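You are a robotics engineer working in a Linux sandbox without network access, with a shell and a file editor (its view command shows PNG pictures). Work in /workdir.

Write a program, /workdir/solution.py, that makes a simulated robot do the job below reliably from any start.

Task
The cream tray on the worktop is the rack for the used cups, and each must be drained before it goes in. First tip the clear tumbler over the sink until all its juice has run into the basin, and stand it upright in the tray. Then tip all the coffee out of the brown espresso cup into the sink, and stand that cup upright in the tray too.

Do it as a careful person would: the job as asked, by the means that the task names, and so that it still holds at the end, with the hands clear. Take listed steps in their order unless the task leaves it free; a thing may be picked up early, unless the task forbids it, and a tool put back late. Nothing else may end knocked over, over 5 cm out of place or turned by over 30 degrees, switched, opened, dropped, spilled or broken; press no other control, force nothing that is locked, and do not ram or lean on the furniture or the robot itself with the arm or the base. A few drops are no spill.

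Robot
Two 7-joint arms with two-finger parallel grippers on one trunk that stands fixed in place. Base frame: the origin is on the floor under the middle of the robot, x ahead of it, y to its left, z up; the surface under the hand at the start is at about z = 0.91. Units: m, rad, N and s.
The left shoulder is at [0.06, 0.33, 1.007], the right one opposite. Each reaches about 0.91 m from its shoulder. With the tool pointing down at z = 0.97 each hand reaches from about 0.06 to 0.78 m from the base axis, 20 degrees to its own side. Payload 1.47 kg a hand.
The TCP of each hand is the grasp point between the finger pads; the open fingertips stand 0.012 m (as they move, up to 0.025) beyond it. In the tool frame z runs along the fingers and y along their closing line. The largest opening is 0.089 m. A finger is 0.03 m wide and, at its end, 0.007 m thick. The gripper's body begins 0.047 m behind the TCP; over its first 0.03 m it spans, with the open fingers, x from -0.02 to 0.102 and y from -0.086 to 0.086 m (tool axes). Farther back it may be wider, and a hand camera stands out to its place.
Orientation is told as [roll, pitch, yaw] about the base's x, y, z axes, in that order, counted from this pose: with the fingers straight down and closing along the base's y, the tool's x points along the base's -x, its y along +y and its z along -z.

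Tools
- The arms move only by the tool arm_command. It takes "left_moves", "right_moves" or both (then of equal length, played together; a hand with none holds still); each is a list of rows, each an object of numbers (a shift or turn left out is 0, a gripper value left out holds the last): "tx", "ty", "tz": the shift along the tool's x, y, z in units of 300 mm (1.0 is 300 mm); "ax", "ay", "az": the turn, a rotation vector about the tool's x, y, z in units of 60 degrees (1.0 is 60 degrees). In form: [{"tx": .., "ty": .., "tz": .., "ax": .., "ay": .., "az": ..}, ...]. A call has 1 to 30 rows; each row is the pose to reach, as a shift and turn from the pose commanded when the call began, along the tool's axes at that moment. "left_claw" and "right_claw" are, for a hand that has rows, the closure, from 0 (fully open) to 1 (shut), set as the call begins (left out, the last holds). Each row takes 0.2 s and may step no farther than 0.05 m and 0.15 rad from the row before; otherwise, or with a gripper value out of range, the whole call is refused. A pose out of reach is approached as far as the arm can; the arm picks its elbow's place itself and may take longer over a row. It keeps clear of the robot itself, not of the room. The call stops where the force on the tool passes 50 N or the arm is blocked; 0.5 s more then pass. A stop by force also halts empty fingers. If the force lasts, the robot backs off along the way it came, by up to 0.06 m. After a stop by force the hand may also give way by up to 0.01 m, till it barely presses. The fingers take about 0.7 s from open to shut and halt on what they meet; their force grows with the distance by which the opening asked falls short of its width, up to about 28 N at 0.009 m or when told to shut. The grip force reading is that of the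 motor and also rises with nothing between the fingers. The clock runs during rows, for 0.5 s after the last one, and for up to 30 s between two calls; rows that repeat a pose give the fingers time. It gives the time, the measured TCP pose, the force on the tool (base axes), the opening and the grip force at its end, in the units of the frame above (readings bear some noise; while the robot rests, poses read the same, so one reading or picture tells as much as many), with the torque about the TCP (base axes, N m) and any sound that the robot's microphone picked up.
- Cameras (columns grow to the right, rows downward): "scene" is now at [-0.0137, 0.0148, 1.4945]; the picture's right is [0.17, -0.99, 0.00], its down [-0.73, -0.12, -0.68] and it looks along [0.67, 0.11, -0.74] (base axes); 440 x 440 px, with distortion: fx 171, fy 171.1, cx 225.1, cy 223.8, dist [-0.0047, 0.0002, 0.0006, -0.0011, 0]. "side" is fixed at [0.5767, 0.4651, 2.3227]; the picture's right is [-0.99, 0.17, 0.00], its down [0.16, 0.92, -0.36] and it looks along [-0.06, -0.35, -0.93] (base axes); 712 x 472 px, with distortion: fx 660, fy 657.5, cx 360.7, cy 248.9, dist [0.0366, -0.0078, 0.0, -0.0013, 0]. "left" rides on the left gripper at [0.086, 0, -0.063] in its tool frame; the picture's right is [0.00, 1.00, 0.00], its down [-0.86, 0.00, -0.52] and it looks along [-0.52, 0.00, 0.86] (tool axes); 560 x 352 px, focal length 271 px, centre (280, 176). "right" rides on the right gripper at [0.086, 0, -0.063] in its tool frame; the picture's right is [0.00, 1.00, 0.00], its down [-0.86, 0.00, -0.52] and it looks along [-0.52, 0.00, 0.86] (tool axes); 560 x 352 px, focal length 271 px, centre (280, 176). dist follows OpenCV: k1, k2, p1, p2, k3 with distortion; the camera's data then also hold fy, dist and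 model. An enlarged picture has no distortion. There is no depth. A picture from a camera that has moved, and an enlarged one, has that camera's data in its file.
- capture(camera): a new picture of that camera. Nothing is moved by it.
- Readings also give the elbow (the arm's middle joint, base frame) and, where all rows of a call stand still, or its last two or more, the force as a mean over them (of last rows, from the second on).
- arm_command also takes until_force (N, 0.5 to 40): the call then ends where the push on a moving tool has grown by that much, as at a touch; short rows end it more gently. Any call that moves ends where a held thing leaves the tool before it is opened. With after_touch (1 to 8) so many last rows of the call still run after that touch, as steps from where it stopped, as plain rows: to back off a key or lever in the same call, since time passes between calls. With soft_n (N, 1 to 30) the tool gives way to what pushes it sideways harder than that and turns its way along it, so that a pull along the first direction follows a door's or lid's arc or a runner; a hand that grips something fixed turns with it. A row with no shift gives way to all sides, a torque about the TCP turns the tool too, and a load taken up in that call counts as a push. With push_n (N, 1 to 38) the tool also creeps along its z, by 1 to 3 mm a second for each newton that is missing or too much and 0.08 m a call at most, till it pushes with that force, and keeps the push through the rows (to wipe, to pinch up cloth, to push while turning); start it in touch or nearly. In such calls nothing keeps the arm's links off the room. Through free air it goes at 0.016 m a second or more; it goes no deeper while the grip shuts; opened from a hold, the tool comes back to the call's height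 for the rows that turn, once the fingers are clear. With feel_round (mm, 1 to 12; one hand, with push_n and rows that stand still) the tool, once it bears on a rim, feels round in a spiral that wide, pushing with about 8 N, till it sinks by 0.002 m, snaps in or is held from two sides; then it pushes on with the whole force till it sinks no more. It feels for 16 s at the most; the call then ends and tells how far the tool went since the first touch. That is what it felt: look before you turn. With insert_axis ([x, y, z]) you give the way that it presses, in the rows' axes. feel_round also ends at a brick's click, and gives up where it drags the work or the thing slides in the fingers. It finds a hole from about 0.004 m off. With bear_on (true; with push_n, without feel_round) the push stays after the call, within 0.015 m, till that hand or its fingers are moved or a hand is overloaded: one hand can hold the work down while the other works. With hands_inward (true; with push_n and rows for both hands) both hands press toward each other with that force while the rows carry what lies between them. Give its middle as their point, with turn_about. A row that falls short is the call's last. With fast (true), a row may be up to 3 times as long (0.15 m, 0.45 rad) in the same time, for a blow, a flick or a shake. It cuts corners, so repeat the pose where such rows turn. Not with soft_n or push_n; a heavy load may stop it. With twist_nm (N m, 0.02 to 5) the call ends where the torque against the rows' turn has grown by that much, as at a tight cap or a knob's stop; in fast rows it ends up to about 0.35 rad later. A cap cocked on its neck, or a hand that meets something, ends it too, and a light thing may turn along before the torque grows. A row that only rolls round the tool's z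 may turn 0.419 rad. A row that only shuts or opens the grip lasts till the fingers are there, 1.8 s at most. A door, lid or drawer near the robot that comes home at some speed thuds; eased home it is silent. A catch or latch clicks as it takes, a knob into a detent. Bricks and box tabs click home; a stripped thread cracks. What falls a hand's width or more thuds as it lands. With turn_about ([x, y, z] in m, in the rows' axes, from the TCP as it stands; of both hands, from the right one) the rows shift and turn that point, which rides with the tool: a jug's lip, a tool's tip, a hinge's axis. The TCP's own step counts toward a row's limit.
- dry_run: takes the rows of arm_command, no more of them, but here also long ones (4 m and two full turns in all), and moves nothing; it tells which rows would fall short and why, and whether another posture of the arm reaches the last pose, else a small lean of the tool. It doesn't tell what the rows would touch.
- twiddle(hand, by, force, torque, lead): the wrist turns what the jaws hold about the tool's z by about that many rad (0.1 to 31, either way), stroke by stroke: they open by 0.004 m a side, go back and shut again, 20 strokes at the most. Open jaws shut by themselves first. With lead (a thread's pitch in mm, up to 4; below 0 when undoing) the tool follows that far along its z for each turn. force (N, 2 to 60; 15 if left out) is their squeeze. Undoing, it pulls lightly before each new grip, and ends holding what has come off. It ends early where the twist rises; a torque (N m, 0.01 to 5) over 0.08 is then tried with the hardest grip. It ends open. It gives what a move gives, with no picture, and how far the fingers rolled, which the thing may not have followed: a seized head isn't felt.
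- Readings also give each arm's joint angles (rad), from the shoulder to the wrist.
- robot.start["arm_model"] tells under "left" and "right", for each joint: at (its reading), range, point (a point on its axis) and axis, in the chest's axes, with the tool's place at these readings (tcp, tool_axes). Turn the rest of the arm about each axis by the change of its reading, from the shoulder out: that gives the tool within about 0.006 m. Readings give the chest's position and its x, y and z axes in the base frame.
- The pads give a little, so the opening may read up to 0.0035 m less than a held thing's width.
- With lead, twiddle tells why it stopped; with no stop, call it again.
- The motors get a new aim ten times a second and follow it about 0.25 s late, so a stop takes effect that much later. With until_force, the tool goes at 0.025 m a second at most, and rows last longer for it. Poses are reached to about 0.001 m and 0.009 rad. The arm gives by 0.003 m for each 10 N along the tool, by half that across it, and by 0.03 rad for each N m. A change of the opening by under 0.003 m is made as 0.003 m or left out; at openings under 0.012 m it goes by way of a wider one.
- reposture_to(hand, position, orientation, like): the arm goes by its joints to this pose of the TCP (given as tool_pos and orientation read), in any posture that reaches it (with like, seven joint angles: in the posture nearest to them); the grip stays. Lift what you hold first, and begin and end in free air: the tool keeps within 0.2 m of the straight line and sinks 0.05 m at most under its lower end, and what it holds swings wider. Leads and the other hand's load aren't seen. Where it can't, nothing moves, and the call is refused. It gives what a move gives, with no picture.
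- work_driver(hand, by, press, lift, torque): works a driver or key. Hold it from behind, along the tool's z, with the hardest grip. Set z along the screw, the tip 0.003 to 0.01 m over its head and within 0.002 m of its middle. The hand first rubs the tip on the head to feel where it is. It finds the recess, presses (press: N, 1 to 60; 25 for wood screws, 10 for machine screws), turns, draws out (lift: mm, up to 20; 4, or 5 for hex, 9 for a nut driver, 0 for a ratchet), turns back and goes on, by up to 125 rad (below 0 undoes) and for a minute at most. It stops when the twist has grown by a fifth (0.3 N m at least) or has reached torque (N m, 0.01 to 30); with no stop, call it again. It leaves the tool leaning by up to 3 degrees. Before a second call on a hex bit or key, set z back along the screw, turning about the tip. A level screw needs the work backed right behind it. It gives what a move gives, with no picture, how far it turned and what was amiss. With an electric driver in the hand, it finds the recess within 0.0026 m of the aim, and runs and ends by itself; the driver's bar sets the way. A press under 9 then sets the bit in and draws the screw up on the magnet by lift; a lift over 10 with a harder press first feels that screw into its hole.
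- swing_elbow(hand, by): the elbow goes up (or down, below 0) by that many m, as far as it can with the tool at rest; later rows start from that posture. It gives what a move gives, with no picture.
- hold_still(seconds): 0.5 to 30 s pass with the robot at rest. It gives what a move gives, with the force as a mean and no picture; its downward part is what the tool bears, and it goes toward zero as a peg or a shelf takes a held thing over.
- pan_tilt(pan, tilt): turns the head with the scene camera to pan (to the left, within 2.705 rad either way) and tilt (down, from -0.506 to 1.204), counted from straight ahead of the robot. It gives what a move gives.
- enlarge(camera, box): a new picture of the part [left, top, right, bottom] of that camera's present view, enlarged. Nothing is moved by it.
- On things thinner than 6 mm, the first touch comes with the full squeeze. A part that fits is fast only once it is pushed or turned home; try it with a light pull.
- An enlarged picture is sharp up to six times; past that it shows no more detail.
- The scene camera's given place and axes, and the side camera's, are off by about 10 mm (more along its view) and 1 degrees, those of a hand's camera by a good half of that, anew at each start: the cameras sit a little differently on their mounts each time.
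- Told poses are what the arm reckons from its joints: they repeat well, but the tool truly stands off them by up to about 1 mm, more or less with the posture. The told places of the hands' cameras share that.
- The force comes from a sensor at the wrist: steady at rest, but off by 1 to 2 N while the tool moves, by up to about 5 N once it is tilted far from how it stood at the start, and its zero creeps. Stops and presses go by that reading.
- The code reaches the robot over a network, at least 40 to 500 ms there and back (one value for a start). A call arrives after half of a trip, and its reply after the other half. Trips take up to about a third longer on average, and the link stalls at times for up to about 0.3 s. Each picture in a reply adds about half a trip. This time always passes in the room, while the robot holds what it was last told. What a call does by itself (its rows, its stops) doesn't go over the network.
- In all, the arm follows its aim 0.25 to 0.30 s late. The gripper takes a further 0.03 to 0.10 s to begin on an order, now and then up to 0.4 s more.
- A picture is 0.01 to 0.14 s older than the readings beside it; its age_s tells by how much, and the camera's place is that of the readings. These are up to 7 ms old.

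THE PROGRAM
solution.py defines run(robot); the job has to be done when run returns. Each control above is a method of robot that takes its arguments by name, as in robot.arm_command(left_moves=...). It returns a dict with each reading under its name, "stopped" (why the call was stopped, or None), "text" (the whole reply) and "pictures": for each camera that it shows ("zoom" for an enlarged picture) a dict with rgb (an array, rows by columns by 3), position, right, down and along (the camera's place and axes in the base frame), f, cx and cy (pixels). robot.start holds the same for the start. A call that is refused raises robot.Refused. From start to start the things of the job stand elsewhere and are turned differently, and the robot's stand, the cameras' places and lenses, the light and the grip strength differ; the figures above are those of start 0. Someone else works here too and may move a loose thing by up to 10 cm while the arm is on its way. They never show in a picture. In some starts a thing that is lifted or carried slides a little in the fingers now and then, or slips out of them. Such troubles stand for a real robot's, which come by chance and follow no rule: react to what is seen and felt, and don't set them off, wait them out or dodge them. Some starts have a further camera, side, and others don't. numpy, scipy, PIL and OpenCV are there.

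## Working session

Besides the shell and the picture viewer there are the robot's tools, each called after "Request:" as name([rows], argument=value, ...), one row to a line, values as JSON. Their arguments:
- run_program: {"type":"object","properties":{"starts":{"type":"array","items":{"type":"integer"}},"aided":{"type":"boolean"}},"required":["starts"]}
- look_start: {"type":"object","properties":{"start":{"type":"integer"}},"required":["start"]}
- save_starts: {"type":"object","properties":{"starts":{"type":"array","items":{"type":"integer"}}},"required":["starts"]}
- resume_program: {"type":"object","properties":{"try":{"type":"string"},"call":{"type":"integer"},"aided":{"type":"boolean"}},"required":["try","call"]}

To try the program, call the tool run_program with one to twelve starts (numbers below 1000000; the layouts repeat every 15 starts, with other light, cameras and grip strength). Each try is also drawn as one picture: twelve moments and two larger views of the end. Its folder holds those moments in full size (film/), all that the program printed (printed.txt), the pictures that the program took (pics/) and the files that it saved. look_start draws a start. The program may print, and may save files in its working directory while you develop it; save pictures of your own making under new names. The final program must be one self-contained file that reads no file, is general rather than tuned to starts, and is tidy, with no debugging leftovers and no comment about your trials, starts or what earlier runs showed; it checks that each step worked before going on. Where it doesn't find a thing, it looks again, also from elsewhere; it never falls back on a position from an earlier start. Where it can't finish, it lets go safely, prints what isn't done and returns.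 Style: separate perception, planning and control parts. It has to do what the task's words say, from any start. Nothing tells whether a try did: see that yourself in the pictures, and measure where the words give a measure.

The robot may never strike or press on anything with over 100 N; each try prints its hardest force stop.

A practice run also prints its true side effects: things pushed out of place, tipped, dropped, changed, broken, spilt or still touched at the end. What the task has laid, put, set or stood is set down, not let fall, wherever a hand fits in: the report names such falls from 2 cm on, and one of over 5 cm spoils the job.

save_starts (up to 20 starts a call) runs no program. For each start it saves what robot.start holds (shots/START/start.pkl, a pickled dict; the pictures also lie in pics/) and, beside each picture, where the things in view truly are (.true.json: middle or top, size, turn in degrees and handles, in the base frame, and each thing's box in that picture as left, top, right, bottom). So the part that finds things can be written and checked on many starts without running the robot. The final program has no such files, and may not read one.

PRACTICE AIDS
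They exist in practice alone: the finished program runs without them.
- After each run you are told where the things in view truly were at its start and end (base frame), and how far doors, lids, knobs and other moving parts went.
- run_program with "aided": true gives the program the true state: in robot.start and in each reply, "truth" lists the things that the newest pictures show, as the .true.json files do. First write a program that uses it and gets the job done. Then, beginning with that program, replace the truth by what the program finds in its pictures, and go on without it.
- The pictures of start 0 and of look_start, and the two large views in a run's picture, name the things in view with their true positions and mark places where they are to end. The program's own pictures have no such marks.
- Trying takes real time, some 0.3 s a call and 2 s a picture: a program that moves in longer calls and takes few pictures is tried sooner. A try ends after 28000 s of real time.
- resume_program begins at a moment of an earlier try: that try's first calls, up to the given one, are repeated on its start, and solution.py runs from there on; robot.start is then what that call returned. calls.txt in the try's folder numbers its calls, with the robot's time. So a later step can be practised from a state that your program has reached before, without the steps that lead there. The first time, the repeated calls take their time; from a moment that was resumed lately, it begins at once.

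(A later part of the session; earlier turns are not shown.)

View /workdir/view/sheet.png

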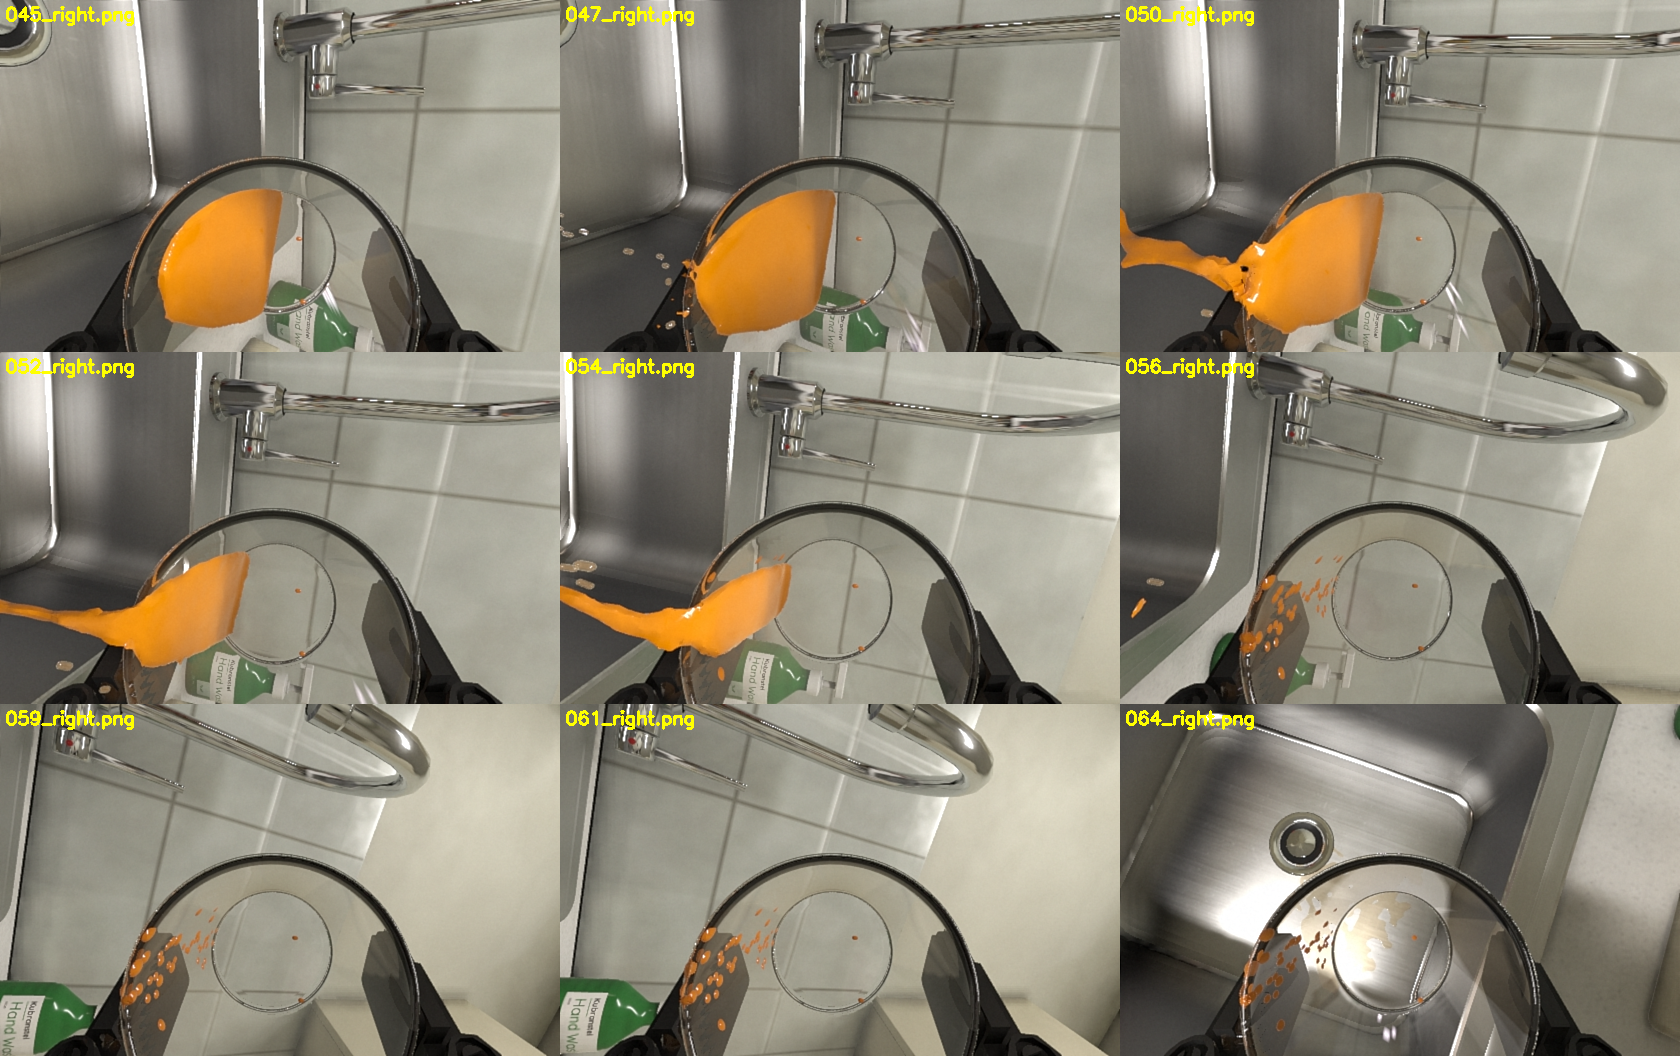

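```bash
cd /workdir && ls && ls src dev && wc -l src/*.py && cat src/00_head.py && cat build.sh && cat dev/probe.py
```

```text
build.sh
dev
pics
runs
shots
solution.py
src
start0
view
dev:
aided.py
base.py
crops.py
ed.py
exp1.py
exp2.py
exp3.py
exp4.py
exp5.py
grid1.py
links.py
logs.py
montage.py
mounts.pkl
mp.py
pics.py
planrand.py
plantest.py
probe.py
replan.py
rimtest.py
see.py
sheet.py
t10.py
t11.py
t12.py
t13.py
t14.py
t2.py
t3.py
t4.py
t5.py
t6.py
t7.py
t8.py
t9.py
vis.py

src:
00_head.py
10_see.py
20_plan.py
30_control.py
  251 src/00_head.py
  439 src/10_see.py
  458 src/20_plan.py
  361 src/30_control.py
 1509 total
"""Drain a tumbler and an espresso cup into the sink and stand both in the tray.

The right arm does the job; the left one only stands aside. Each vessel is taken by its
sides with the hand leaning and its camera on top, so that the camera looks into the vessel.

Parts: shared geometry, perception (pictures -> things), planning (things -> hand paths)
and control (paths -> robot calls, with a check after every step).
Units are metres and radians, in the robot's base frame unless a name says otherwise.
"""
from contextlib import suppress
from copy import copy
from dataclasses import dataclass, field, replace
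from heapq import heapify, heappop, heappush
from itertools import islice, product, takewhile, tee
from typing import NamedTuple

import cv2
import numpy as np
from scipy import ndimage
from scipy.optimize import least_squares
from scipy.sparse import coo_matrix
from scipy.sparse.csgraph import dijkstra
from scipy.spatial import cKDTree
from scipy.spatial.transform import Rotation

# ======================================================================================
# Shared geometry
# ======================================================================================

EX, EY, EZ = np.eye(3)
WORKTOP = 0.91
OPEN_GAP = 0.089
TOOL_AT_REST = np.diag([-1.0, 1.0, -1.0])   # the tool's axes at orientation [0, 0, 0]

TRAY_HALF = np.array([0.15, 0.09])
TRAY_HEIGHT = 0.04
TRAY_WALL = 0.006
TRAY_FLOOR = WORKTOP + 0.004
BASIN_HALF = np.array([0.185, 0.228])
FRONT_EDGE = 0.32                            # from the middle of the basin to the worktop's front
HANDLE_REACH = 0.051                         # from a cup's axis to the tip of its handle


def deg(angle):
    return np.radians(angle)


def unit(vector):
    return vector / np.linalg.norm(vector)


def level(angle):
    """The level unit vector with this bearing."""
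    return np.array([np.cos(angle), np.sin(angle), 0.0])


def bearing(vector):
    return np.arctan2(vector[1], vector[0])


def wrap(angle):
    return (angle + np.pi) % (2 * np.pi) - np.pi


def at_height(xy, z):
    return np.array([xy[0], xy[1], z])


def turn(rotation_vector):
    return cv2.Rodrigues(np.asarray(rotation_vector, float))[0]


def turn_vector(matrix):
    return Rotation.from_matrix(matrix).as_rotvec()


def circle(centre, axis, radius, angles):
    """Points of a circle about an axis."""
    across = unit(np.cross(axis, EY if abs(axis[1]) < 0.9 else EX))
    spokes = np.outer(np.cos(angles), -across) + np.outer(np.sin(angles), np.cross(across, axis))
    return centre + radius * spokes


def round_angles(count):
    return np.arange(count) * 2 * np.pi / count


def fingertip(gap):
    """How far beyond the TCP the fingers end at this opening."""
    return np.interp(gap, [0.0, 0.06, OPEN_GAP], [0.025, 0.020, 0.012])


class Pose(NamedTuple):
    p: np.ndarray
    R: np.ndarray

    def moved(self, shift):
        return Pose(self.p + shift, self.R)

    def to_base(self, points):
        return points @ self.R.T + self.p

    def to_tool(self, points):
        return (points - self.p) @ self.R

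    def then(self, local):
        """The pose that stands at `local` in this one's frame."""
        return Pose(self.to_base(local.p), self.R @ local.R)

    def inverse(self):
        return Pose(-self.p @ self.R, self.R.T)


def angle_between(one, other):
    return np.linalg.norm(turn_vector(one.R.T @ other.R))


@dataclass(frozen=True)
class Vessel:
    """The shape of a kind of vessel, and where it is best held."""
    name: str
    rim_radius: float
    foot_radius: float
    height: float
    has_handle: bool
    grip_depth: float       # of the TCP under the rim
    lip_angle: float        # of the pouring lip from the closing line: enough for the stream to miss the lower
                            # finger, but little, since the weight twists a tipped vessel between the pads by it

    def wall(self, foot, axis, margin):
        """Points on its wall."""
        return np.vstack([circle(foot + part * self.height * axis, axis,
                                 np.interp(part, [0, 1], [self.foot_radius, self.rim_radius]) + margin, round_angles(16))
                          for part in (0.0, 0.5, 1.0)])


TUMBLER = Vessel("tumbler", 0.040, 0.034, 0.092, False, 0.026, deg(10))
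CUP = Vessel("espresso cup", 0.031, 0.024, 0.058, True, 0.020, deg(30))
WHITE_CUP = replace(CUP, name="white cup")


@dataclass(frozen=True)
class Standing:
    """A vessel that stands upright."""
    vessel: Vessel
    foot: np.ndarray        # the middle of its underside
    handle: float = None    # the bearing of its handle, if that is known

    @property
    def rim(self):
        return self.foot + self.vessel.height * EZ

    def outline(self, margin=0.0):
        return self.vessel.wall(self.foot, EZ, margin)


@dataclass(frozen=True)
class Held:
    """A vessel in the hand, in the tool's frame."""
    vessel: Vessel
    rim: np.ndarray
    axis: np.ndarray
    handle: np.ndarray

    @property
    def foot(self):
        return self.rim - self.vessel.height * self.axis

    @classmethod
    def taken(cls, thing, pose):
        return cls(thing.vessel, pose.to_tool(thing.rim), EZ @ pose.R, level(thing.handle or 0.0) @ pose.R)

    def outline(self, margin=0.0):
        """Points on its wall and handle."""
        drops = (0.01, 0.025, 0.04) if self.vessel.has_handle else ()
        handle = [self.rim - drop * self.axis + HANDLE_REACH * self.handle for drop in drops]
        return np.vstack([self.vessel.wall(self.foot, self.axis, margin), *handle])


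@dataclass(frozen=True)
class Rectangle:
    """A level rectangle: the tray, or the opening of the basin."""
    centre: np.ndarray
    yaw: float
    half: np.ndarray

    def to_base(self, local):
        return local @ turn(self.yaw * EZ)[:2, :2].T + self.centre

    def to_local(self, xy):
        return (xy - self.centre) @ turn(self.yaw * EZ)[:2, :2]

    def margin(self, xy):
        """How far inside its outline points lie."""
        return np.min(self.half - np.abs(self.to_local(xy)), axis=-1)


@dataclass(frozen=True)
class Post:
    """An upright cylinder that stands on the worktop."""
    centre: np.ndarray
    radius: float
    height: float

    @property
    def top(self):
        return WORKTOP + self.height

    def distance(self, points):
        aside = np.linalg.norm(points[..., :2] - self.centre, axis=-1) - self.radius
        above = points[..., 2] - self.top
        return np.hypot(np.maximum(aside, 0), np.maximum(above, 0)) + np.minimum(np.maximum(aside, above), 0)


@dataclass(frozen=True)
class Block:
    """A box that is turned only about the vertical."""
    centre: np.ndarray
    yaw: float
    half: np.ndarray

    @property
    def top(self):
        return self.centre[2] + self.half[2]

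    def distance(self, points):
        beyond = np.abs((points - self.centre) @ turn(self.yaw * EZ)) - self.half
        return np.linalg.norm(np.maximum(beyond, 0), axis=-1) + np.minimum(beyond.max(axis=-1), 0)


@dataclass
class Scene:
    """What has been seen so far."""
    basin: Rectangle = None
    tray: Rectangle = None
    vessels: dict = field(default_factory=dict)     # Vessel -> Standing
    clutter: list = field(default_factory=list)     # Posts
    tray_in_doubt: bool = True                      # it has not shown yet, or not where it should have
    changes: int = 0                                # how often a thing has turned up in a new place

    def in_tray(self, xy):
        return self.tray is not None and self.tray.margin(xy[:2]) > 0

    def floor(self, xy):
        """The height at which a thing stands there."""
        return TRAY_FLOOR if self.in_tray(xy) else WORKTOP

    def footing(self, xy):
        """How far places lie from the nearest drop: the basin or the worktop's front edge."""
        return np.minimum(-self.basin.margin(xy), self.basin.to_local(xy)[..., 0] + FRONT_EDGE)

#!/bin/sh
# ./build.sh [extra files]: concatenates the parts into solution.py
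cd /workdir && cat src/00_head.py src/10_see.py src/20_plan.py src/30_control.py "$@" > solution.py && python -c "import ast;ast.parse(open('solution.py').read())"

# ---- development wrapper
import pickle,contextlib,time,traceback,sys
LOG=[];MOVES=[]
def _things(r):
    T={}
    for t in r.get('truth',[]):
        n=t['name']
        if n=='espresso cup': n='white' if abs(t['yaw']-90)<0.6 and t['centre'][1]<-0.3 and t['centre'][0]<0.52 else 'cup'
        T[n]=t
    return T
def _where():
    return '/'.join(f.name for f in traceback.extract_stack() if f.name in('take','approach','drain','tip','stand_in_tray','lower','release','free_hand','survey','carry','find_sink','wait','grip','give_up','regroup'))
class Spy:
    def __init__(s,robot): s.r=robot;s.start=robot.start;s.Refused=robot.Refused;s.last=robot.start;s.job=None
    def capture(s,camera):
        r=s.r.capture(camera=camera);p=dict(r['pictures'][camera]);p['png']=cv2.imencode('.png',p.pop('rgb'))[1]
        h=s.job.held
        LOG.append(dict(tag=_where(),cam=camera,pic=p,read={k:v for k,v in s.last.items() if k not in('pictures','truth')},truth=_things(r),held=None if h is None else (h.vessel.name,h.rim,h.axis,h.handle),mount=None if s.job.hand.mount is None else tuple(s.job.hand.mount)))
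        return r
    def dry_run(s,**k):
        r=s.r.dry_run(**k)
        if 'every row is in reach' not in r['text']: print('   DRY',r['text'][:300])
        return r
    def arm_command(s,**k):
        q0=s.last['right_joint angles'];r=s.r.arm_command(**k);s.last=r
        MOVES.append((q0,k,r['right_joint angles']))
        print('%.1f'%r['time'],_where(),r['right_tool_pos'],'F',r['right_wrist_force'],'g',r['right_finger_gap'],'q',np.round(r['right_joint angles'],1).tolist(),r['stopped'] or '',[l for l in r['text'].split('\n') if 'sound' in l or 'heard' in l] or '')
        return r
    def __getattr__(s,n):
        def f(**k):
            r=getattr(s.r,n)(**k);s.last=r;print('%.1f'%r['time'],n,k,'q',np.round(r['right_joint angles'],1).tolist(),r['stopped'] or '');return r
        return f
_fit_held,_take_in,_liquid=fit_held,Job.take_in,holds_liquid
def fit_held(view,held):
    f=_fit_held(view,held);print('     #%d held'%(len(LOG)-1),np.round((f.params-held.rim)@view.tool.R.T*1e3,1),'%.2f'%f.support);return f
def holds_liquid(view,held):
    b=view.tool.to_base(held.foot+0.012*held.axis);print('     LIQ',held.vessel.name,'%.3f'%np.median(ring_values(view,view.warm,b,EZ,(0.003,0.007,0.011))));return _liquid(view,held)
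def take_in(self,view):
    c=self.scene.changes;sh=_take_in(self,view);sc=self.scene
    print('     #%d'%(len(LOG)-1),'CHANGE' if sc.changes!=c else '','DOUBT' if sc.tray_in_doubt else '',None if sc.tray is None else np.round([*sc.tray.centre,sc.tray.yaw],3),[(v.name[:3],np.round(sc.vessels[v].foot[:2],3).tolist()) for v in sh]);return sh
Job.take_in=take_in
_init=Job.__init__
def init(self,robot): _init(self,robot);robot.job=self
Job.__init__=init
_run=run
def run(robot):
    with open('log.txt','w') as f, contextlib.redirect_stdout(f):
        try: _run(Spy(robot))
        finally: pickle.dump(LOG,open('log.pkl','wb'));pickle.dump(MOVES,open('moves.pkl','wb'))
    print(''.join(l for l in open('log.txt') if l.startswith(('Try','Stop','Not','While','The'))),end='')
```

```bash
cd /workdir && cat src/20_plan.py
```

```text
# ======================================================================================
# Planning
# ======================================================================================

APPROACH = 0.075            # the length of the last straight move onto a vessel
FULL_TILT = deg(116)
STREAM_THROW = 0.045        # how far past the lip the stream may come down
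BASIN_MARGINS = (0.10, 0.08)
JOINT_MARGINS = np.array([0.6, 0.1, 0.6, 0.08, 0.2, 0.1, 0.1])  # wide where the shoulder would wind itself up
ARM_CLEARANCE = 0.015
# Balls on the forearm: how far from the elbow to the wrist, how far aside along the wrist's axis, and the radius.
FOREARM = np.array([(1.0, 0.0, 0.055), (1.0, 0.05, 0.052), (1.0, 0.09, 0.048), (0.85, 0.1, 0.045), (0.7, 0.1, 0.045),
                    (0.55, 0.1, 0.045), (0.4, 0.06, 0.05), (0.2, 0.02, 0.055), (0.0, 0.0, 0.07)])
CARRY_LIFT = 0.015          # a vessel is carried this low, so that it stays on its foot should it slip
CARRY_MARGIN = 0.012        # and this far from what it passes
CARRY_SLOPE = 1.5
HUB = np.array([0.42, -0.2])  # over this place the arm is folded and can set out in any direction


def hanging(down, heading):
    """The tool's axes such that `down` (tool frame) points down and the fingers point along `heading`."""
    ahead = unit(EZ - down * down[2])
    in_tool = np.array([ahead, np.cross(-down, ahead), -down])
    return np.column_stack([level(heading), level(heading + np.pi / 2), EZ]) @ in_tool


def leaning(heading, pitch):
    """The tool's axes with the fingers `pitch` off the vertical and the camera on top."""
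    return hanging(np.array([-np.sin(pitch), 0.0, np.cos(pitch)]), heading)


def backed_off(pose, distance=APPROACH):
    """The pose drawn back and up, halfway between the tool's axis and the vertical."""
    return pose.moved(distance * unit(EZ - pose.R[:, 2]))


def raised(pose, z):
    return Pose(at_height(pose.p, max(z, pose.p[2])), pose.R)


def sample_path(poses, step, swing, ramp=1.0, least=1e-6):
    """Poses along a chain of straight moves, at most `step` and `swing` apart.

    They are eased in and out over `ramp` samples, and each move gets `least` samples or more.
    """
    moves = [(a, b.p - a.p, turn_vector(a.R.T @ b.R)) for a, b in zip(poses, poses[1:])]
    lengths = np.maximum([max(np.linalg.norm(shift) / step, np.linalg.norm(twist) / swing)
                          for _, shift, twist in moves], least)
    ends = np.cumsum(lengths)
    count = max(1, int(ends[-1]))
    while True:
        index = np.arange(count)
        speeds = np.minimum(1.0, np.minimum(index + 1, count - index) / ramp)
        if speeds.sum() >= ends[-1]:
            break
        count += 1
    samples = []
    for done in np.cumsum(speeds) / speeds.sum() * ends[-1]:
        index = min(np.searchsorted(ends, done), len(moves) - 1)
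        start, shift, twist = moves[index]
        part = 1 - (ends[index] - done) / lengths[index]
        samples.append(Pose(start.p + part * shift, start.R @ turn(part * twist)))
    return samples


def legs(poses, length):
    """A path cut into even stretches of about this length at the most."""
    samples = sample_path(poses, length / 16, 0.04)
    return [samples[part[0]:part[-1] + 1] for part in np.array_split(range(len(samples)), -(-len(samples) // 16))]


def hand_balls(gap):
    """Balls (x, y, z, radius) that cover the hand at this opening, in the tool's frame."""
    tip = fingertip(gap)
    pad = gap / 2
    finger = [(x, pad + 0.004, tip - 0.004, 0.004) for x in (-0.011, 0.0, 0.011)]
    finger += [(x, pad + 0.008, tip - back, 0.008) for x in (-0.007, 0.007) for back in (0.016, 0.028, 0.04, 0.052)]
    finger += [(0.0, y, z, 0.013) for y, z in np.linspace((pad + 0.012, tip - 0.058), (0.074, tip - 0.082), 3)]
    finger += [(0.0, 0.06, -0.09, 0.014)]
    body = [(x, y, -0.057, 0.01) for x in (-0.01, 0.0, 0.01) for y in np.linspace(-0.042, 0.042, 9)]
    body += [(0.0, y, -0.085, 0.029) for y in (-0.026, 0.0, 0.026)]
    body += [(0.0, y, -0.12, 0.036) for y in (-0.018, 0.018)]
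    body += [(0.0, 0.0, -0.155, 0.047), (0.0, 0.0, -0.195, 0.05), (0.0, 0.0, -0.247, 0.058)]
    fittings = [(0.098, 0.0, -0.082, 0.03), (0.062, 0.0, -0.105, 0.014),
                (-0.046, 0.0, -0.095, 0.02), (-0.046, 0.0, -0.115, 0.02)]
    return np.array(finger + [(x, -y, z, r) for x, y, z, r in finger] + body + fittings)


def loaded_balls(held):
    """Balls that cover the hand and outline the vessel that it holds, in the tool's frame."""
    return np.vstack([hand_balls(2 * held.vessel.rim_radius), np.pad(held.outline(), ((0, 0), (0, 1)))])


def body_post(thing):
    return Post(thing.foot[:2], thing.vessel.rim_radius, thing.rim[2] - WORKTOP)


def handle_blocks(thing):
    if thing.handle is None:
        return []
    return [Block(thing.foot + 0.04 * level(thing.handle) + 0.031 * EZ, thing.handle, np.array([0.011, 0.005, 0.02]))]


def vessel_shapes(thing):
    if thing.vessel.has_handle and thing.handle is None:
        return [replace(body_post(thing), radius=HANDLE_REACH)]
    return [body_post(thing)] + handle_blocks(thing)


def tray_walls(tray):
    walls = []
    for axis, side in product((0, 1), (-1, 1)):
        middle, half = np.zeros(2), tray.half.copy()
        middle[axis], half[axis] = side * (tray.half[axis] - TRAY_WALL / 2), TRAY_WALL / 2
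        walls.append(Block(at_height(tray.to_base(middle), WORKTOP), tray.yaw, at_height(half, TRAY_HEIGHT + 0.003)))
    return walls


def fixtures(basin):
    """The tap, the wall and the wall cupboard, which are built in around the basin."""
    spans = [((0.03, 0.25), (-0.02, 0.02), (0.22, 0.39)),       # the spout
             ((0.20, 0.27), (-0.09, 0.03), (0.0, 0.30)),        # its column and lever
             ((0.30, 0.60), (-2.0, 2.0), (0.0, 2.0)),           # the wall
             ((-0.04, 0.40), (-2.0, -0.38), (0.49, 2.0))]       # the cupboard
    return [Block(at_height(basin.to_base(span.mean(axis=1)[:2]), WORKTOP + span[2].mean()),
                  basin.yaw, np.ptp(span, axis=1) / 2) for span in np.array(spans)]


def obstacles(scene, without=None):
    """Everything known to stand in the way, apart from one vessel."""
    shapes = list(scene.clutter)
    if scene.basin is not None:
        shapes += fixtures(scene.basin)
    if scene.tray is not None:
        shapes += tray_walls(scene.tray)
    for vessel, thing in scene.vessels.items():
        if vessel is not without:
            shapes += vessel_shapes(thing)
    return shapes


def balls_along(poses, balls):
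    return np.array([np.column_stack([pose.to_base(balls[:, :3]), balls[:, 3]]) for pose in poses])


def clearance(balls, shapes):
    return min([np.min(shape.distance(balls[..., :3]) - balls[..., 3]) for shape in shapes], default=1.0)


def headroom(balls):
    return np.min(balls[..., 2] - balls[..., 3]) - WORKTOP


def cheapest_route(places, costs, reach, start, goal):
    """The cheapest chain of places, in steps within reach, given the cost per length at each."""
    tree = cKDTree(places)
    a, b = tree.query_pairs(reach, output_type="ndarray").T
    weights = np.linalg.norm(places[a] - places[b], axis=1) * (costs[a] + costs[b])
    first, last = tree.query([start, goal])[1]
    _, onward = dijkstra(coo_matrix((weights, (a, b)), shape=(len(places),) * 2), directed=False,
                         indices=last, return_predecessors=True)
    route = [first]
    while route[-1] != last:
        route.append(onward[route[-1]])
    return places[route]


def cheapest_first(options, penalty):
    """The options of (cost, option) pairs, by cost plus penalty. A penalty of None rules one out."""
    queue = [(cost, index, False) for index, (cost, _) in enumerate(options)]
    heapify(queue)
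    while queue:
        cost, index, rated = heappop(queue)
        if rated:
            yield options[index][1]
        elif (extra := penalty(options[index][1])) is not None:
            heappush(queue, (cost + extra, index, True))


def crowding(room, least, wanted=0.025):
    """The penalty for having only so much room."""
    return max(0.0, wanted - room) / 0.004 if room > least else None


class Chain:
    """The arm's kinematics. Like the robot, it follows a path with the least joint motion."""

    def __init__(self, model, chest):
        self.zero = np.array(model["at"])
        self.range = np.array(model["range"])
        self.points = chest.to_base(np.array(model["point"]))
        self.axes = np.array([unit(axis) for axis in np.array(model["axis"]) @ chest.R.T])
        self.tool = Pose(chest.to_base(np.array(model["tcp"])), chest.R @ np.array(model["tool_axes"]).T)
        self.shoulder = self.points[0]

    def forward(self, joints):
        """The tool's pose, and a point on each joint's axis with that axis."""
        R, shift = np.eye(3), np.zeros(3)
        points, axes = np.empty((7, 3)), np.empty((7, 3))
        for i, angle in enumerate(joints - self.zero):
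            points[i], axes[i] = R @ self.points[i] + shift, R @ self.axes[i]
            R = R @ turn(angle * self.axes[i])
            shift = points[i] - R @ self.points[i]
        return Pose(R @ self.tool.p + shift, R @ self.tool.R), points, axes

    def track(self, joints, poses):
        """The joint angles at one pose after another, as far as these are in reach."""
        for goal in poses:
            for _ in range(12):
                pose, points, axes = self.forward(joints)
                error = np.r_[goal.p - pose.p, turn_vector(goal.R @ pose.R.T)]
                if np.linalg.norm(error) < 0.002:
                    break
                jacobian = np.vstack([np.cross(axes, pose.p - points).T, axes.T])
                step = jacobian.T @ np.linalg.solve(jacobian @ jacobian.T + 1e-4 * np.eye(6), error)
                joints = joints + step * min(1.0, 0.2 / np.abs(step).max())
            else:
                return
            yield joints

    def follow(self, joints, poses):
        """The joint angles along a path, or None if it is out of reach or takes a joint near its limit."""
        low = np.minimum(self.range[:, 0] + JOINT_MARGINS, joints - 0.02)
        high = np.maximum(self.range[:, 1] - JOINT_MARGINS, joints + 0.02)
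        postures = list(takewhile(lambda at: np.all((low < at) & (at < high)), self.track(joints, poses)))
        return np.array(postures) if len(postures) == len(poses) else None

    def forearm(self, joints):
        """Balls that cover the forearm and wrist."""
        _, points, axes = self.forward(joints)
        elbow, wrist, bow = points[3], points[5], -axes[5]
        return np.column_stack([elbow + FOREARM[:, :2] @ [wrist - elbow, bow], FOREARM[:, 2]])

    def rows(self, joints, poses, step, swing):
        """Eased samples along a path, closer together where the joints would have to turn fast and jerk the hand."""
        fine = poses[:1] + sample_path(poses, step / 2, swing / 2)
        turns = np.abs(np.diff([joints, *self.track(joints, fine[1:])], axis=0)).max(axis=1)
        turns = ndimage.maximum_filter1d(np.pad(turns, (0, len(fine) - 1 - len(turns))), 3)
        return sample_path(fine, step, swing, ramp=3, least=turns / (1.25 * swing) + 1e-6)


class LowCarry:
    """Ways that keep a held vessel just over the worktop, and take it round things rather than over them."""

    CELL = 0.015

    def __init__(self, scene, held, start, goal):
        self.scene, self.shapes, self.start, self.goal = scene, obstacles(scene), start, goal
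        self.low = WORKTOP + CARRY_LIFT - held.foot @ held.axis
        self.balls = balls_along([Pose(self.low * EZ, start.R)], loaded_balls(held))[0]
        self.twist = wrap(bearing(goal.R[:, 2]) - bearing(start.R[:, 2]))

    def lifts(self, places, angles, margins):
        """How far the hand, turned by these angles at these places, must rise to pass over what it comes near."""
        spun = np.outer(np.exp(1j * angles), self.balls[:, :2] @ [1, 1j]) + (places @ [1, 1j])[:, None]
        grounded = np.dstack([spun.real, spun.imag, np.full(spun.shape, WORKTOP)])
        radii, lifts = self.balls[:, 3], np.zeros(len(places))
        for shape in self.shapes:
            near = shape.distance(grounded) - radii < np.reshape(margins, (-1, 1))
            lifts = np.maximum(lifts, np.max(near * (shape.top + CARRY_MARGIN - self.balls[:, 2] + radii), axis=1))
        return lifts

    def hazards(self, places, lifts):
        """The cost per length of being there, which grows with the way that the vessel could fall."""
        falls = np.clip(CARRY_LIFT + lifts, 0.08 * (self.scene.footing(places) < 0.015), 0.2)
        return 1 + (falls / 0.02) ** 2

    def route(self):
        ends = np.array([self.start.p[:2], self.goal.p[:2]])
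        xs, ys = map(np.arange, ends.min(axis=0) - 0.16, ends.max(axis=0) + 0.16, (self.CELL, self.CELL))
        places = lattice(xs, ys)
        done, left = (np.linalg.norm(places - end, axis=1) for end in ends)
        costs = self.hazards(places, self.lifts(places, self.twist * done / (done + left + 1e-6), CARRY_MARGIN + 0.006))
        costs = ndimage.gaussian_filter(costs.reshape(len(ys), len(xs)), 0.7).ravel()
        corners = [ends[0], *cheapest_route(places, costs, 2.3 * self.CELL, *ends)[1:-1], ends[1]]
        steps = sample_path([Pose(at_height(place, 0.0), np.eye(3)) for place in corners], 0.008, 1.0)
        smooth = ndimage.gaussian_filter1d([pose.p[:2] for pose in steps], 1.5, axis=0, mode="nearest")
        return np.vstack([ends[0], smooth[:-1], ends[1]])

    def paths(self):
        """Paths along the best route. They differ in when and how far the hand turns on its way."""
        route = self.route()
        along = np.r_[0, np.cumsum(np.linalg.norm(np.diff(route, axis=0), axis=1))]
        part = along / max(along[-1], 1e-6)
        margins = np.minimum(0.4 * np.minimum(along, along[-1] - along), CARRY_MARGIN)
        options = []
        for delay, swerve in product((1.0, 0.5, 2.0), (0.0, 0.3, -0.3, 0.6, -0.6, 0.9, -0.9)):
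            angles = self.twist * part ** delay + swerve * np.sin(np.pi * part)
            lifts = ndimage.maximum_filter1d(self.lifts(route, angles, margins), 3)
            cost = np.mean(self.hazards(route, lifts)) + abs(swerve) + 0.2 * (delay != 1.0)
            options.append((cost, angles, self.low + lifts))
        for _, angles, heights in sorted(options, key=lambda option: option[0]):
            heights[[0, -1]] = np.maximum(heights[[0, -1]], [self.start.p[2], self.goal.p[2]])
            heights = np.max(heights - CARRY_SLOPE * np.abs(along - along[:, None]), axis=1)
            yield [Pose(at_height(place, z), turn(angle * EZ) @ self.start.R)
                   for place, z, angle in zip(route, heights, angles)] + [self.goal]


class Planner:
    """Proposes paths from the arm's present state, best first. A path is a list of tool poses."""

    def __init__(self, chain, scene, pose, joints):
        self.chain, self.scene, self.pose, self.joints = chain, scene, pose, joints

    def outward(self, point):
        """The heading in which the arm reaches a point most easily."""
        return bearing(point[:2] - self.chain.shoulder[:2])

    def arm_passes(self, path, shapes):
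        postures = self.chain.follow(self.joints, sample_path([self.pose] + path, 0.04, 0.2))
        if postures is None:
            return False
        balls = np.array([self.chain.forearm(joints) for joints in postures])
        return min(clearance(balls, shapes), headroom(balls)) >= ARM_CLEARANCE

    def stopovers(self, goal):
        """Lists of poses to pass on the way: none, one nearer the robot, or one that unwinds the shoulder."""
        yield []
        halfway = Pose((self.pose.p + goal.p) / 2, self.pose.R @ turn(turn_vector(self.pose.R.T @ goal.R) / 2))
        yield [halfway.moved(-0.12 * level(self.outward(halfway.p)))]
        hub = Pose(at_height(HUB, goal.p[2]), hanging(-EZ @ goal.R, self.outward(HUB) - deg(10)))
        yield [Pose(at_height(self.pose.p, goal.p[2]), hub.R), halfway._replace(R=hub.R)]
        yield [hub]

    def crossings(self, goal, stopovers, balls, shapes):
        """Clear ways to a pose that go up, across and down again, the lower ones first."""
        ends = min(clearance(balls_along([self.pose, goal], balls), shapes), 0.03)
        for z in min(self.pose.p[2], goal.p[2]) + np.arange(0.0, 0.25, 0.03):
            path = [raised(self.pose, z), *(Pose(at_height(pose.p, z), pose.R) for pose in stopovers), raised(goal, z), goal]
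            swept = balls_along(sample_path([self.pose] + path, 0.015, 0.1), balls)
            if clearance(swept, shapes) >= 0.8 * ends - 0.002:
                yield path

    def way_to(self, goal, balls, shapes, then=()):
        """A crossing that the whole arm can make and go on from, or None."""
        for stopovers in self.stopovers(goal):
            for path in islice(self.crossings(goal, stopovers, balls, shapes), 2):
                if self.arm_passes(path + list(then), shapes):
                    return path
        return None

    def retreat(self, goal):
        """A way for the empty hand. Where the arm is too wound up for any, one to go as far along as it can."""
        balls, shapes = hand_balls(OPEN_GAP), obstacles(self.scene)
        return self.way_to(goal, balls, shapes) or next(self.crossings(goal, [], balls, shapes), [backed_off(self.pose)])

    def carries(self, held, sequels):
        """Plans that bring a held vessel to the first of some poses and go on through them, low ways first."""
        shapes, balls = obstacles(self.scene), loaded_balls(held)
        sequels, again = tee(sequels)
        for goal, *sequel in islice(sequels, 10):
            for path in LowCarry(self.scene, held, self.pose, goal).paths():
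                swept = balls_along(sample_path(path, 0.01, 0.1), balls)
                if clearance(swept, shapes) > 0 and self.arm_passes(path + sequel, shapes):
                    yield path, [goal, *sequel]
                    break
        for goal, *sequel in islice(again, 30):
            path = self.way_to(goal, balls, shapes, sequel)
            if path is not None:
                yield path, [goal, *sequel]

    def grasps(self, thing):
        """Plans to take a vessel: the way to the pose before it, and the stroke onto it."""
        vessel = thing.vessel
        others = obstacles(self.scene, without=vessel)
        opened, shut = hand_balls(OPEN_GAP), hand_balls(2 * vessel.rim_radius - 0.003)
        palm = opened[opened[:, 2] < -0.05]

        def penalty(grasp):
            if min(clearance(balls_along([grasp], palm), [body_post(thing)]), headroom(balls_along([grasp], shut))) < 0.003:
                return None
            stroke = [backed_off(grasp, back) for back in (0.0, 0.015, 0.035, APPROACH)]
            swept = np.vstack([balls_along(stroke, opened), balls_along([grasp], shut)])
            parts = [crowding(clearance(swept, others), 0.002), crowding(2 * clearance(swept, handle_blocks(thing)), 0.004)]
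            return None if None in parts else sum(parts)

        options = []
        for aside, pitch, higher in product(deg(np.arange(-100, 101, 5)), deg([37, 45, 30]), (0.0, 0.004, 0.008)):
            heading = self.outward(thing.foot) + aside
            centre = thing.rim - (vessel.grip_depth - higher) * EZ - 0.004 * level(heading)
            cost = (abs(aside) / deg(60)) ** 2 + abs(pitch - deg(37)) / deg(6) + higher / 0.008
            cost += 0.4 * abs(wrap(heading - bearing(self.pose.R[:, 2])))
            options.append((cost, Pose(centre, leaning(heading, pitch))))
        for grasp in islice(cheapest_first(options, penalty), 80):
            path = self.way_to(backed_off(grasp), opened, others + vessel_shapes(thing), [grasp, grasp.moved(0.08 * EZ)])
            if path is not None:
                yield path, [grasp]

    def tipping(self, held, heading, side, margin, rise):
        """The poses that tip a held vessel, step by step, with its lip over the basin."""
        basin, vessel = self.scene.basin, held.vessel
        away = unit(np.cross(held.axis, EY))
        spout = side * np.cos(vessel.lip_angle) * np.cross(held.axis, away) + np.sin(vessel.lip_angle) * away
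        lip = held.rim + vessel.rim_radius * spout

        def axes(tilt):
            return hanging(np.sin(tilt) * spout - np.cos(tilt) * held.axis, heading)

        throw = STREAM_THROW * basin.to_local(basin.centre + unit((axes(np.pi / 2) @ held.axis)[:2]))
        room = basin.half - margin
        spot = basin.to_base(np.clip(basin.to_local(self.chain.shoulder[:2]),
                                     -room - np.minimum(throw, 0), room - np.maximum(throw, 0)))
        low = WORKTOP + 0.035 - held.foot @ held.axis
        return [Pose(at_height(spot - (axes(tilt) @ lip)[:2],
                               low + rise * np.interp(tilt, [deg(45), FULL_TILT], [0, 1]) ** 1.2), axes(tilt))
                for tilt in np.linspace(0, FULL_TILT, 21)]

    def pours(self, held):
        """Plans to drain a vessel: the way to the basin, and the poses that tip it."""
        shapes, balls = obstacles(self.scene), loaded_balls(held)
        outward = self.outward(self.scene.basin.centre)

        def is_clear(poses):
            swept = balls_along(poses, balls)
            return clearance(swept, shapes) > 0.03 and headroom(swept) > 0.02

        # With the fingers turned 30 degrees away from the side of the lip, the wrist never goes straight.
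        options = sorted((rise / 0.03 - margin / 0.04 + abs(away - 30) / 25, outward - side * deg(away), side, margin, rise)
                         for rise, margin, away, side in product(np.arange(0.09, 0.23, 0.03), BASIN_MARGINS, (30, 0), (1, -1)))
        return self.carries(held, filter(is_clear, (self.tipping(held, *option) for _, *option in options)))

    def room_to_let_go(self, held, pose, rise):
        """The room that the hand has to come down by `rise` to a pose, open and draw back."""
        opening = balls_along([backed_off(pose, back) for back in (0.0, 0.025, 0.05, APPROACH)], hand_balls(OPEN_GAP))
        lowering = balls_along([pose.moved(part * rise * EZ) for part in (0.0, 0.5, 1.0)], loaded_balls(held))
        return clearance(np.vstack([opening.reshape(-1, 4), lowering.reshape(-1, 4)]), obstacles(self.scene))

    def set_downs(self, held, spots, rise):
        """Plans for (cost, place, heading) spots: the way to the pose `rise` above, and the stroke down and back."""
        options = []
        for cost, place, heading in spots:
            R = hanging(-held.axis, heading)
            options.append((cost, Pose(at_height(place, self.scene.floor(place)) - R @ held.foot, R)))
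        poses = cheapest_first(options, lambda pose: crowding(self.room_to_let_go(held, pose, rise), 0.004))
        return self.carries(held, ([pose.moved(rise * EZ), pose, backed_off(pose)] for pose in poses))

    def placings(self, held):
        """Set-downs in the tray. Its far half is filled first."""
        tray = self.scene.tray
        racked = [thing for thing in self.scene.vessels.values() if self.scene.in_tray(thing.foot)]
        far = np.sign(tray.to_local(tray.centre + level(self.outward(tray.centre))[:2])[0]) or 1.0
        wanted = -np.sign(tray.to_local(racked[0].foot[:2])[0]) if racked else far
        spots = []
        for along, across, aside in product(np.arange(-0.09, 0.091, 0.015), (0.0, -0.02, 0.02), deg(np.arange(-60, 61, 10))):
            if racked or abs(along) > 0.04:
                place = tray.to_base(np.array([along, across]))
                cost = (abs(aside) / deg(45)) ** 2 + abs(along - 0.06 * wanted) / 0.04 + abs(across) / 0.03
                spots.append((cost, place, self.outward(place) + aside))
        return self.set_downs(held, spots, TRAY_HEIGHT + 0.008)

    def rests(self, held):
        """Set-downs on the bare worktop, the nearest first."""
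        here, steps = self.pose.to_base(held.foot)[:2], np.arange(-0.24, 0.241, 0.02)
        heading = bearing(self.pose.R[:, 2])
        spots = [(np.linalg.norm(place - here) / 0.003, place, heading) for place in here + lattice(steps, steps)
                 if self.scene.footing(place) > held.vessel.foot_radius and not self.scene.in_tray(place)]
        return self.set_downs(held, spots, CARRY_LIFT)
```

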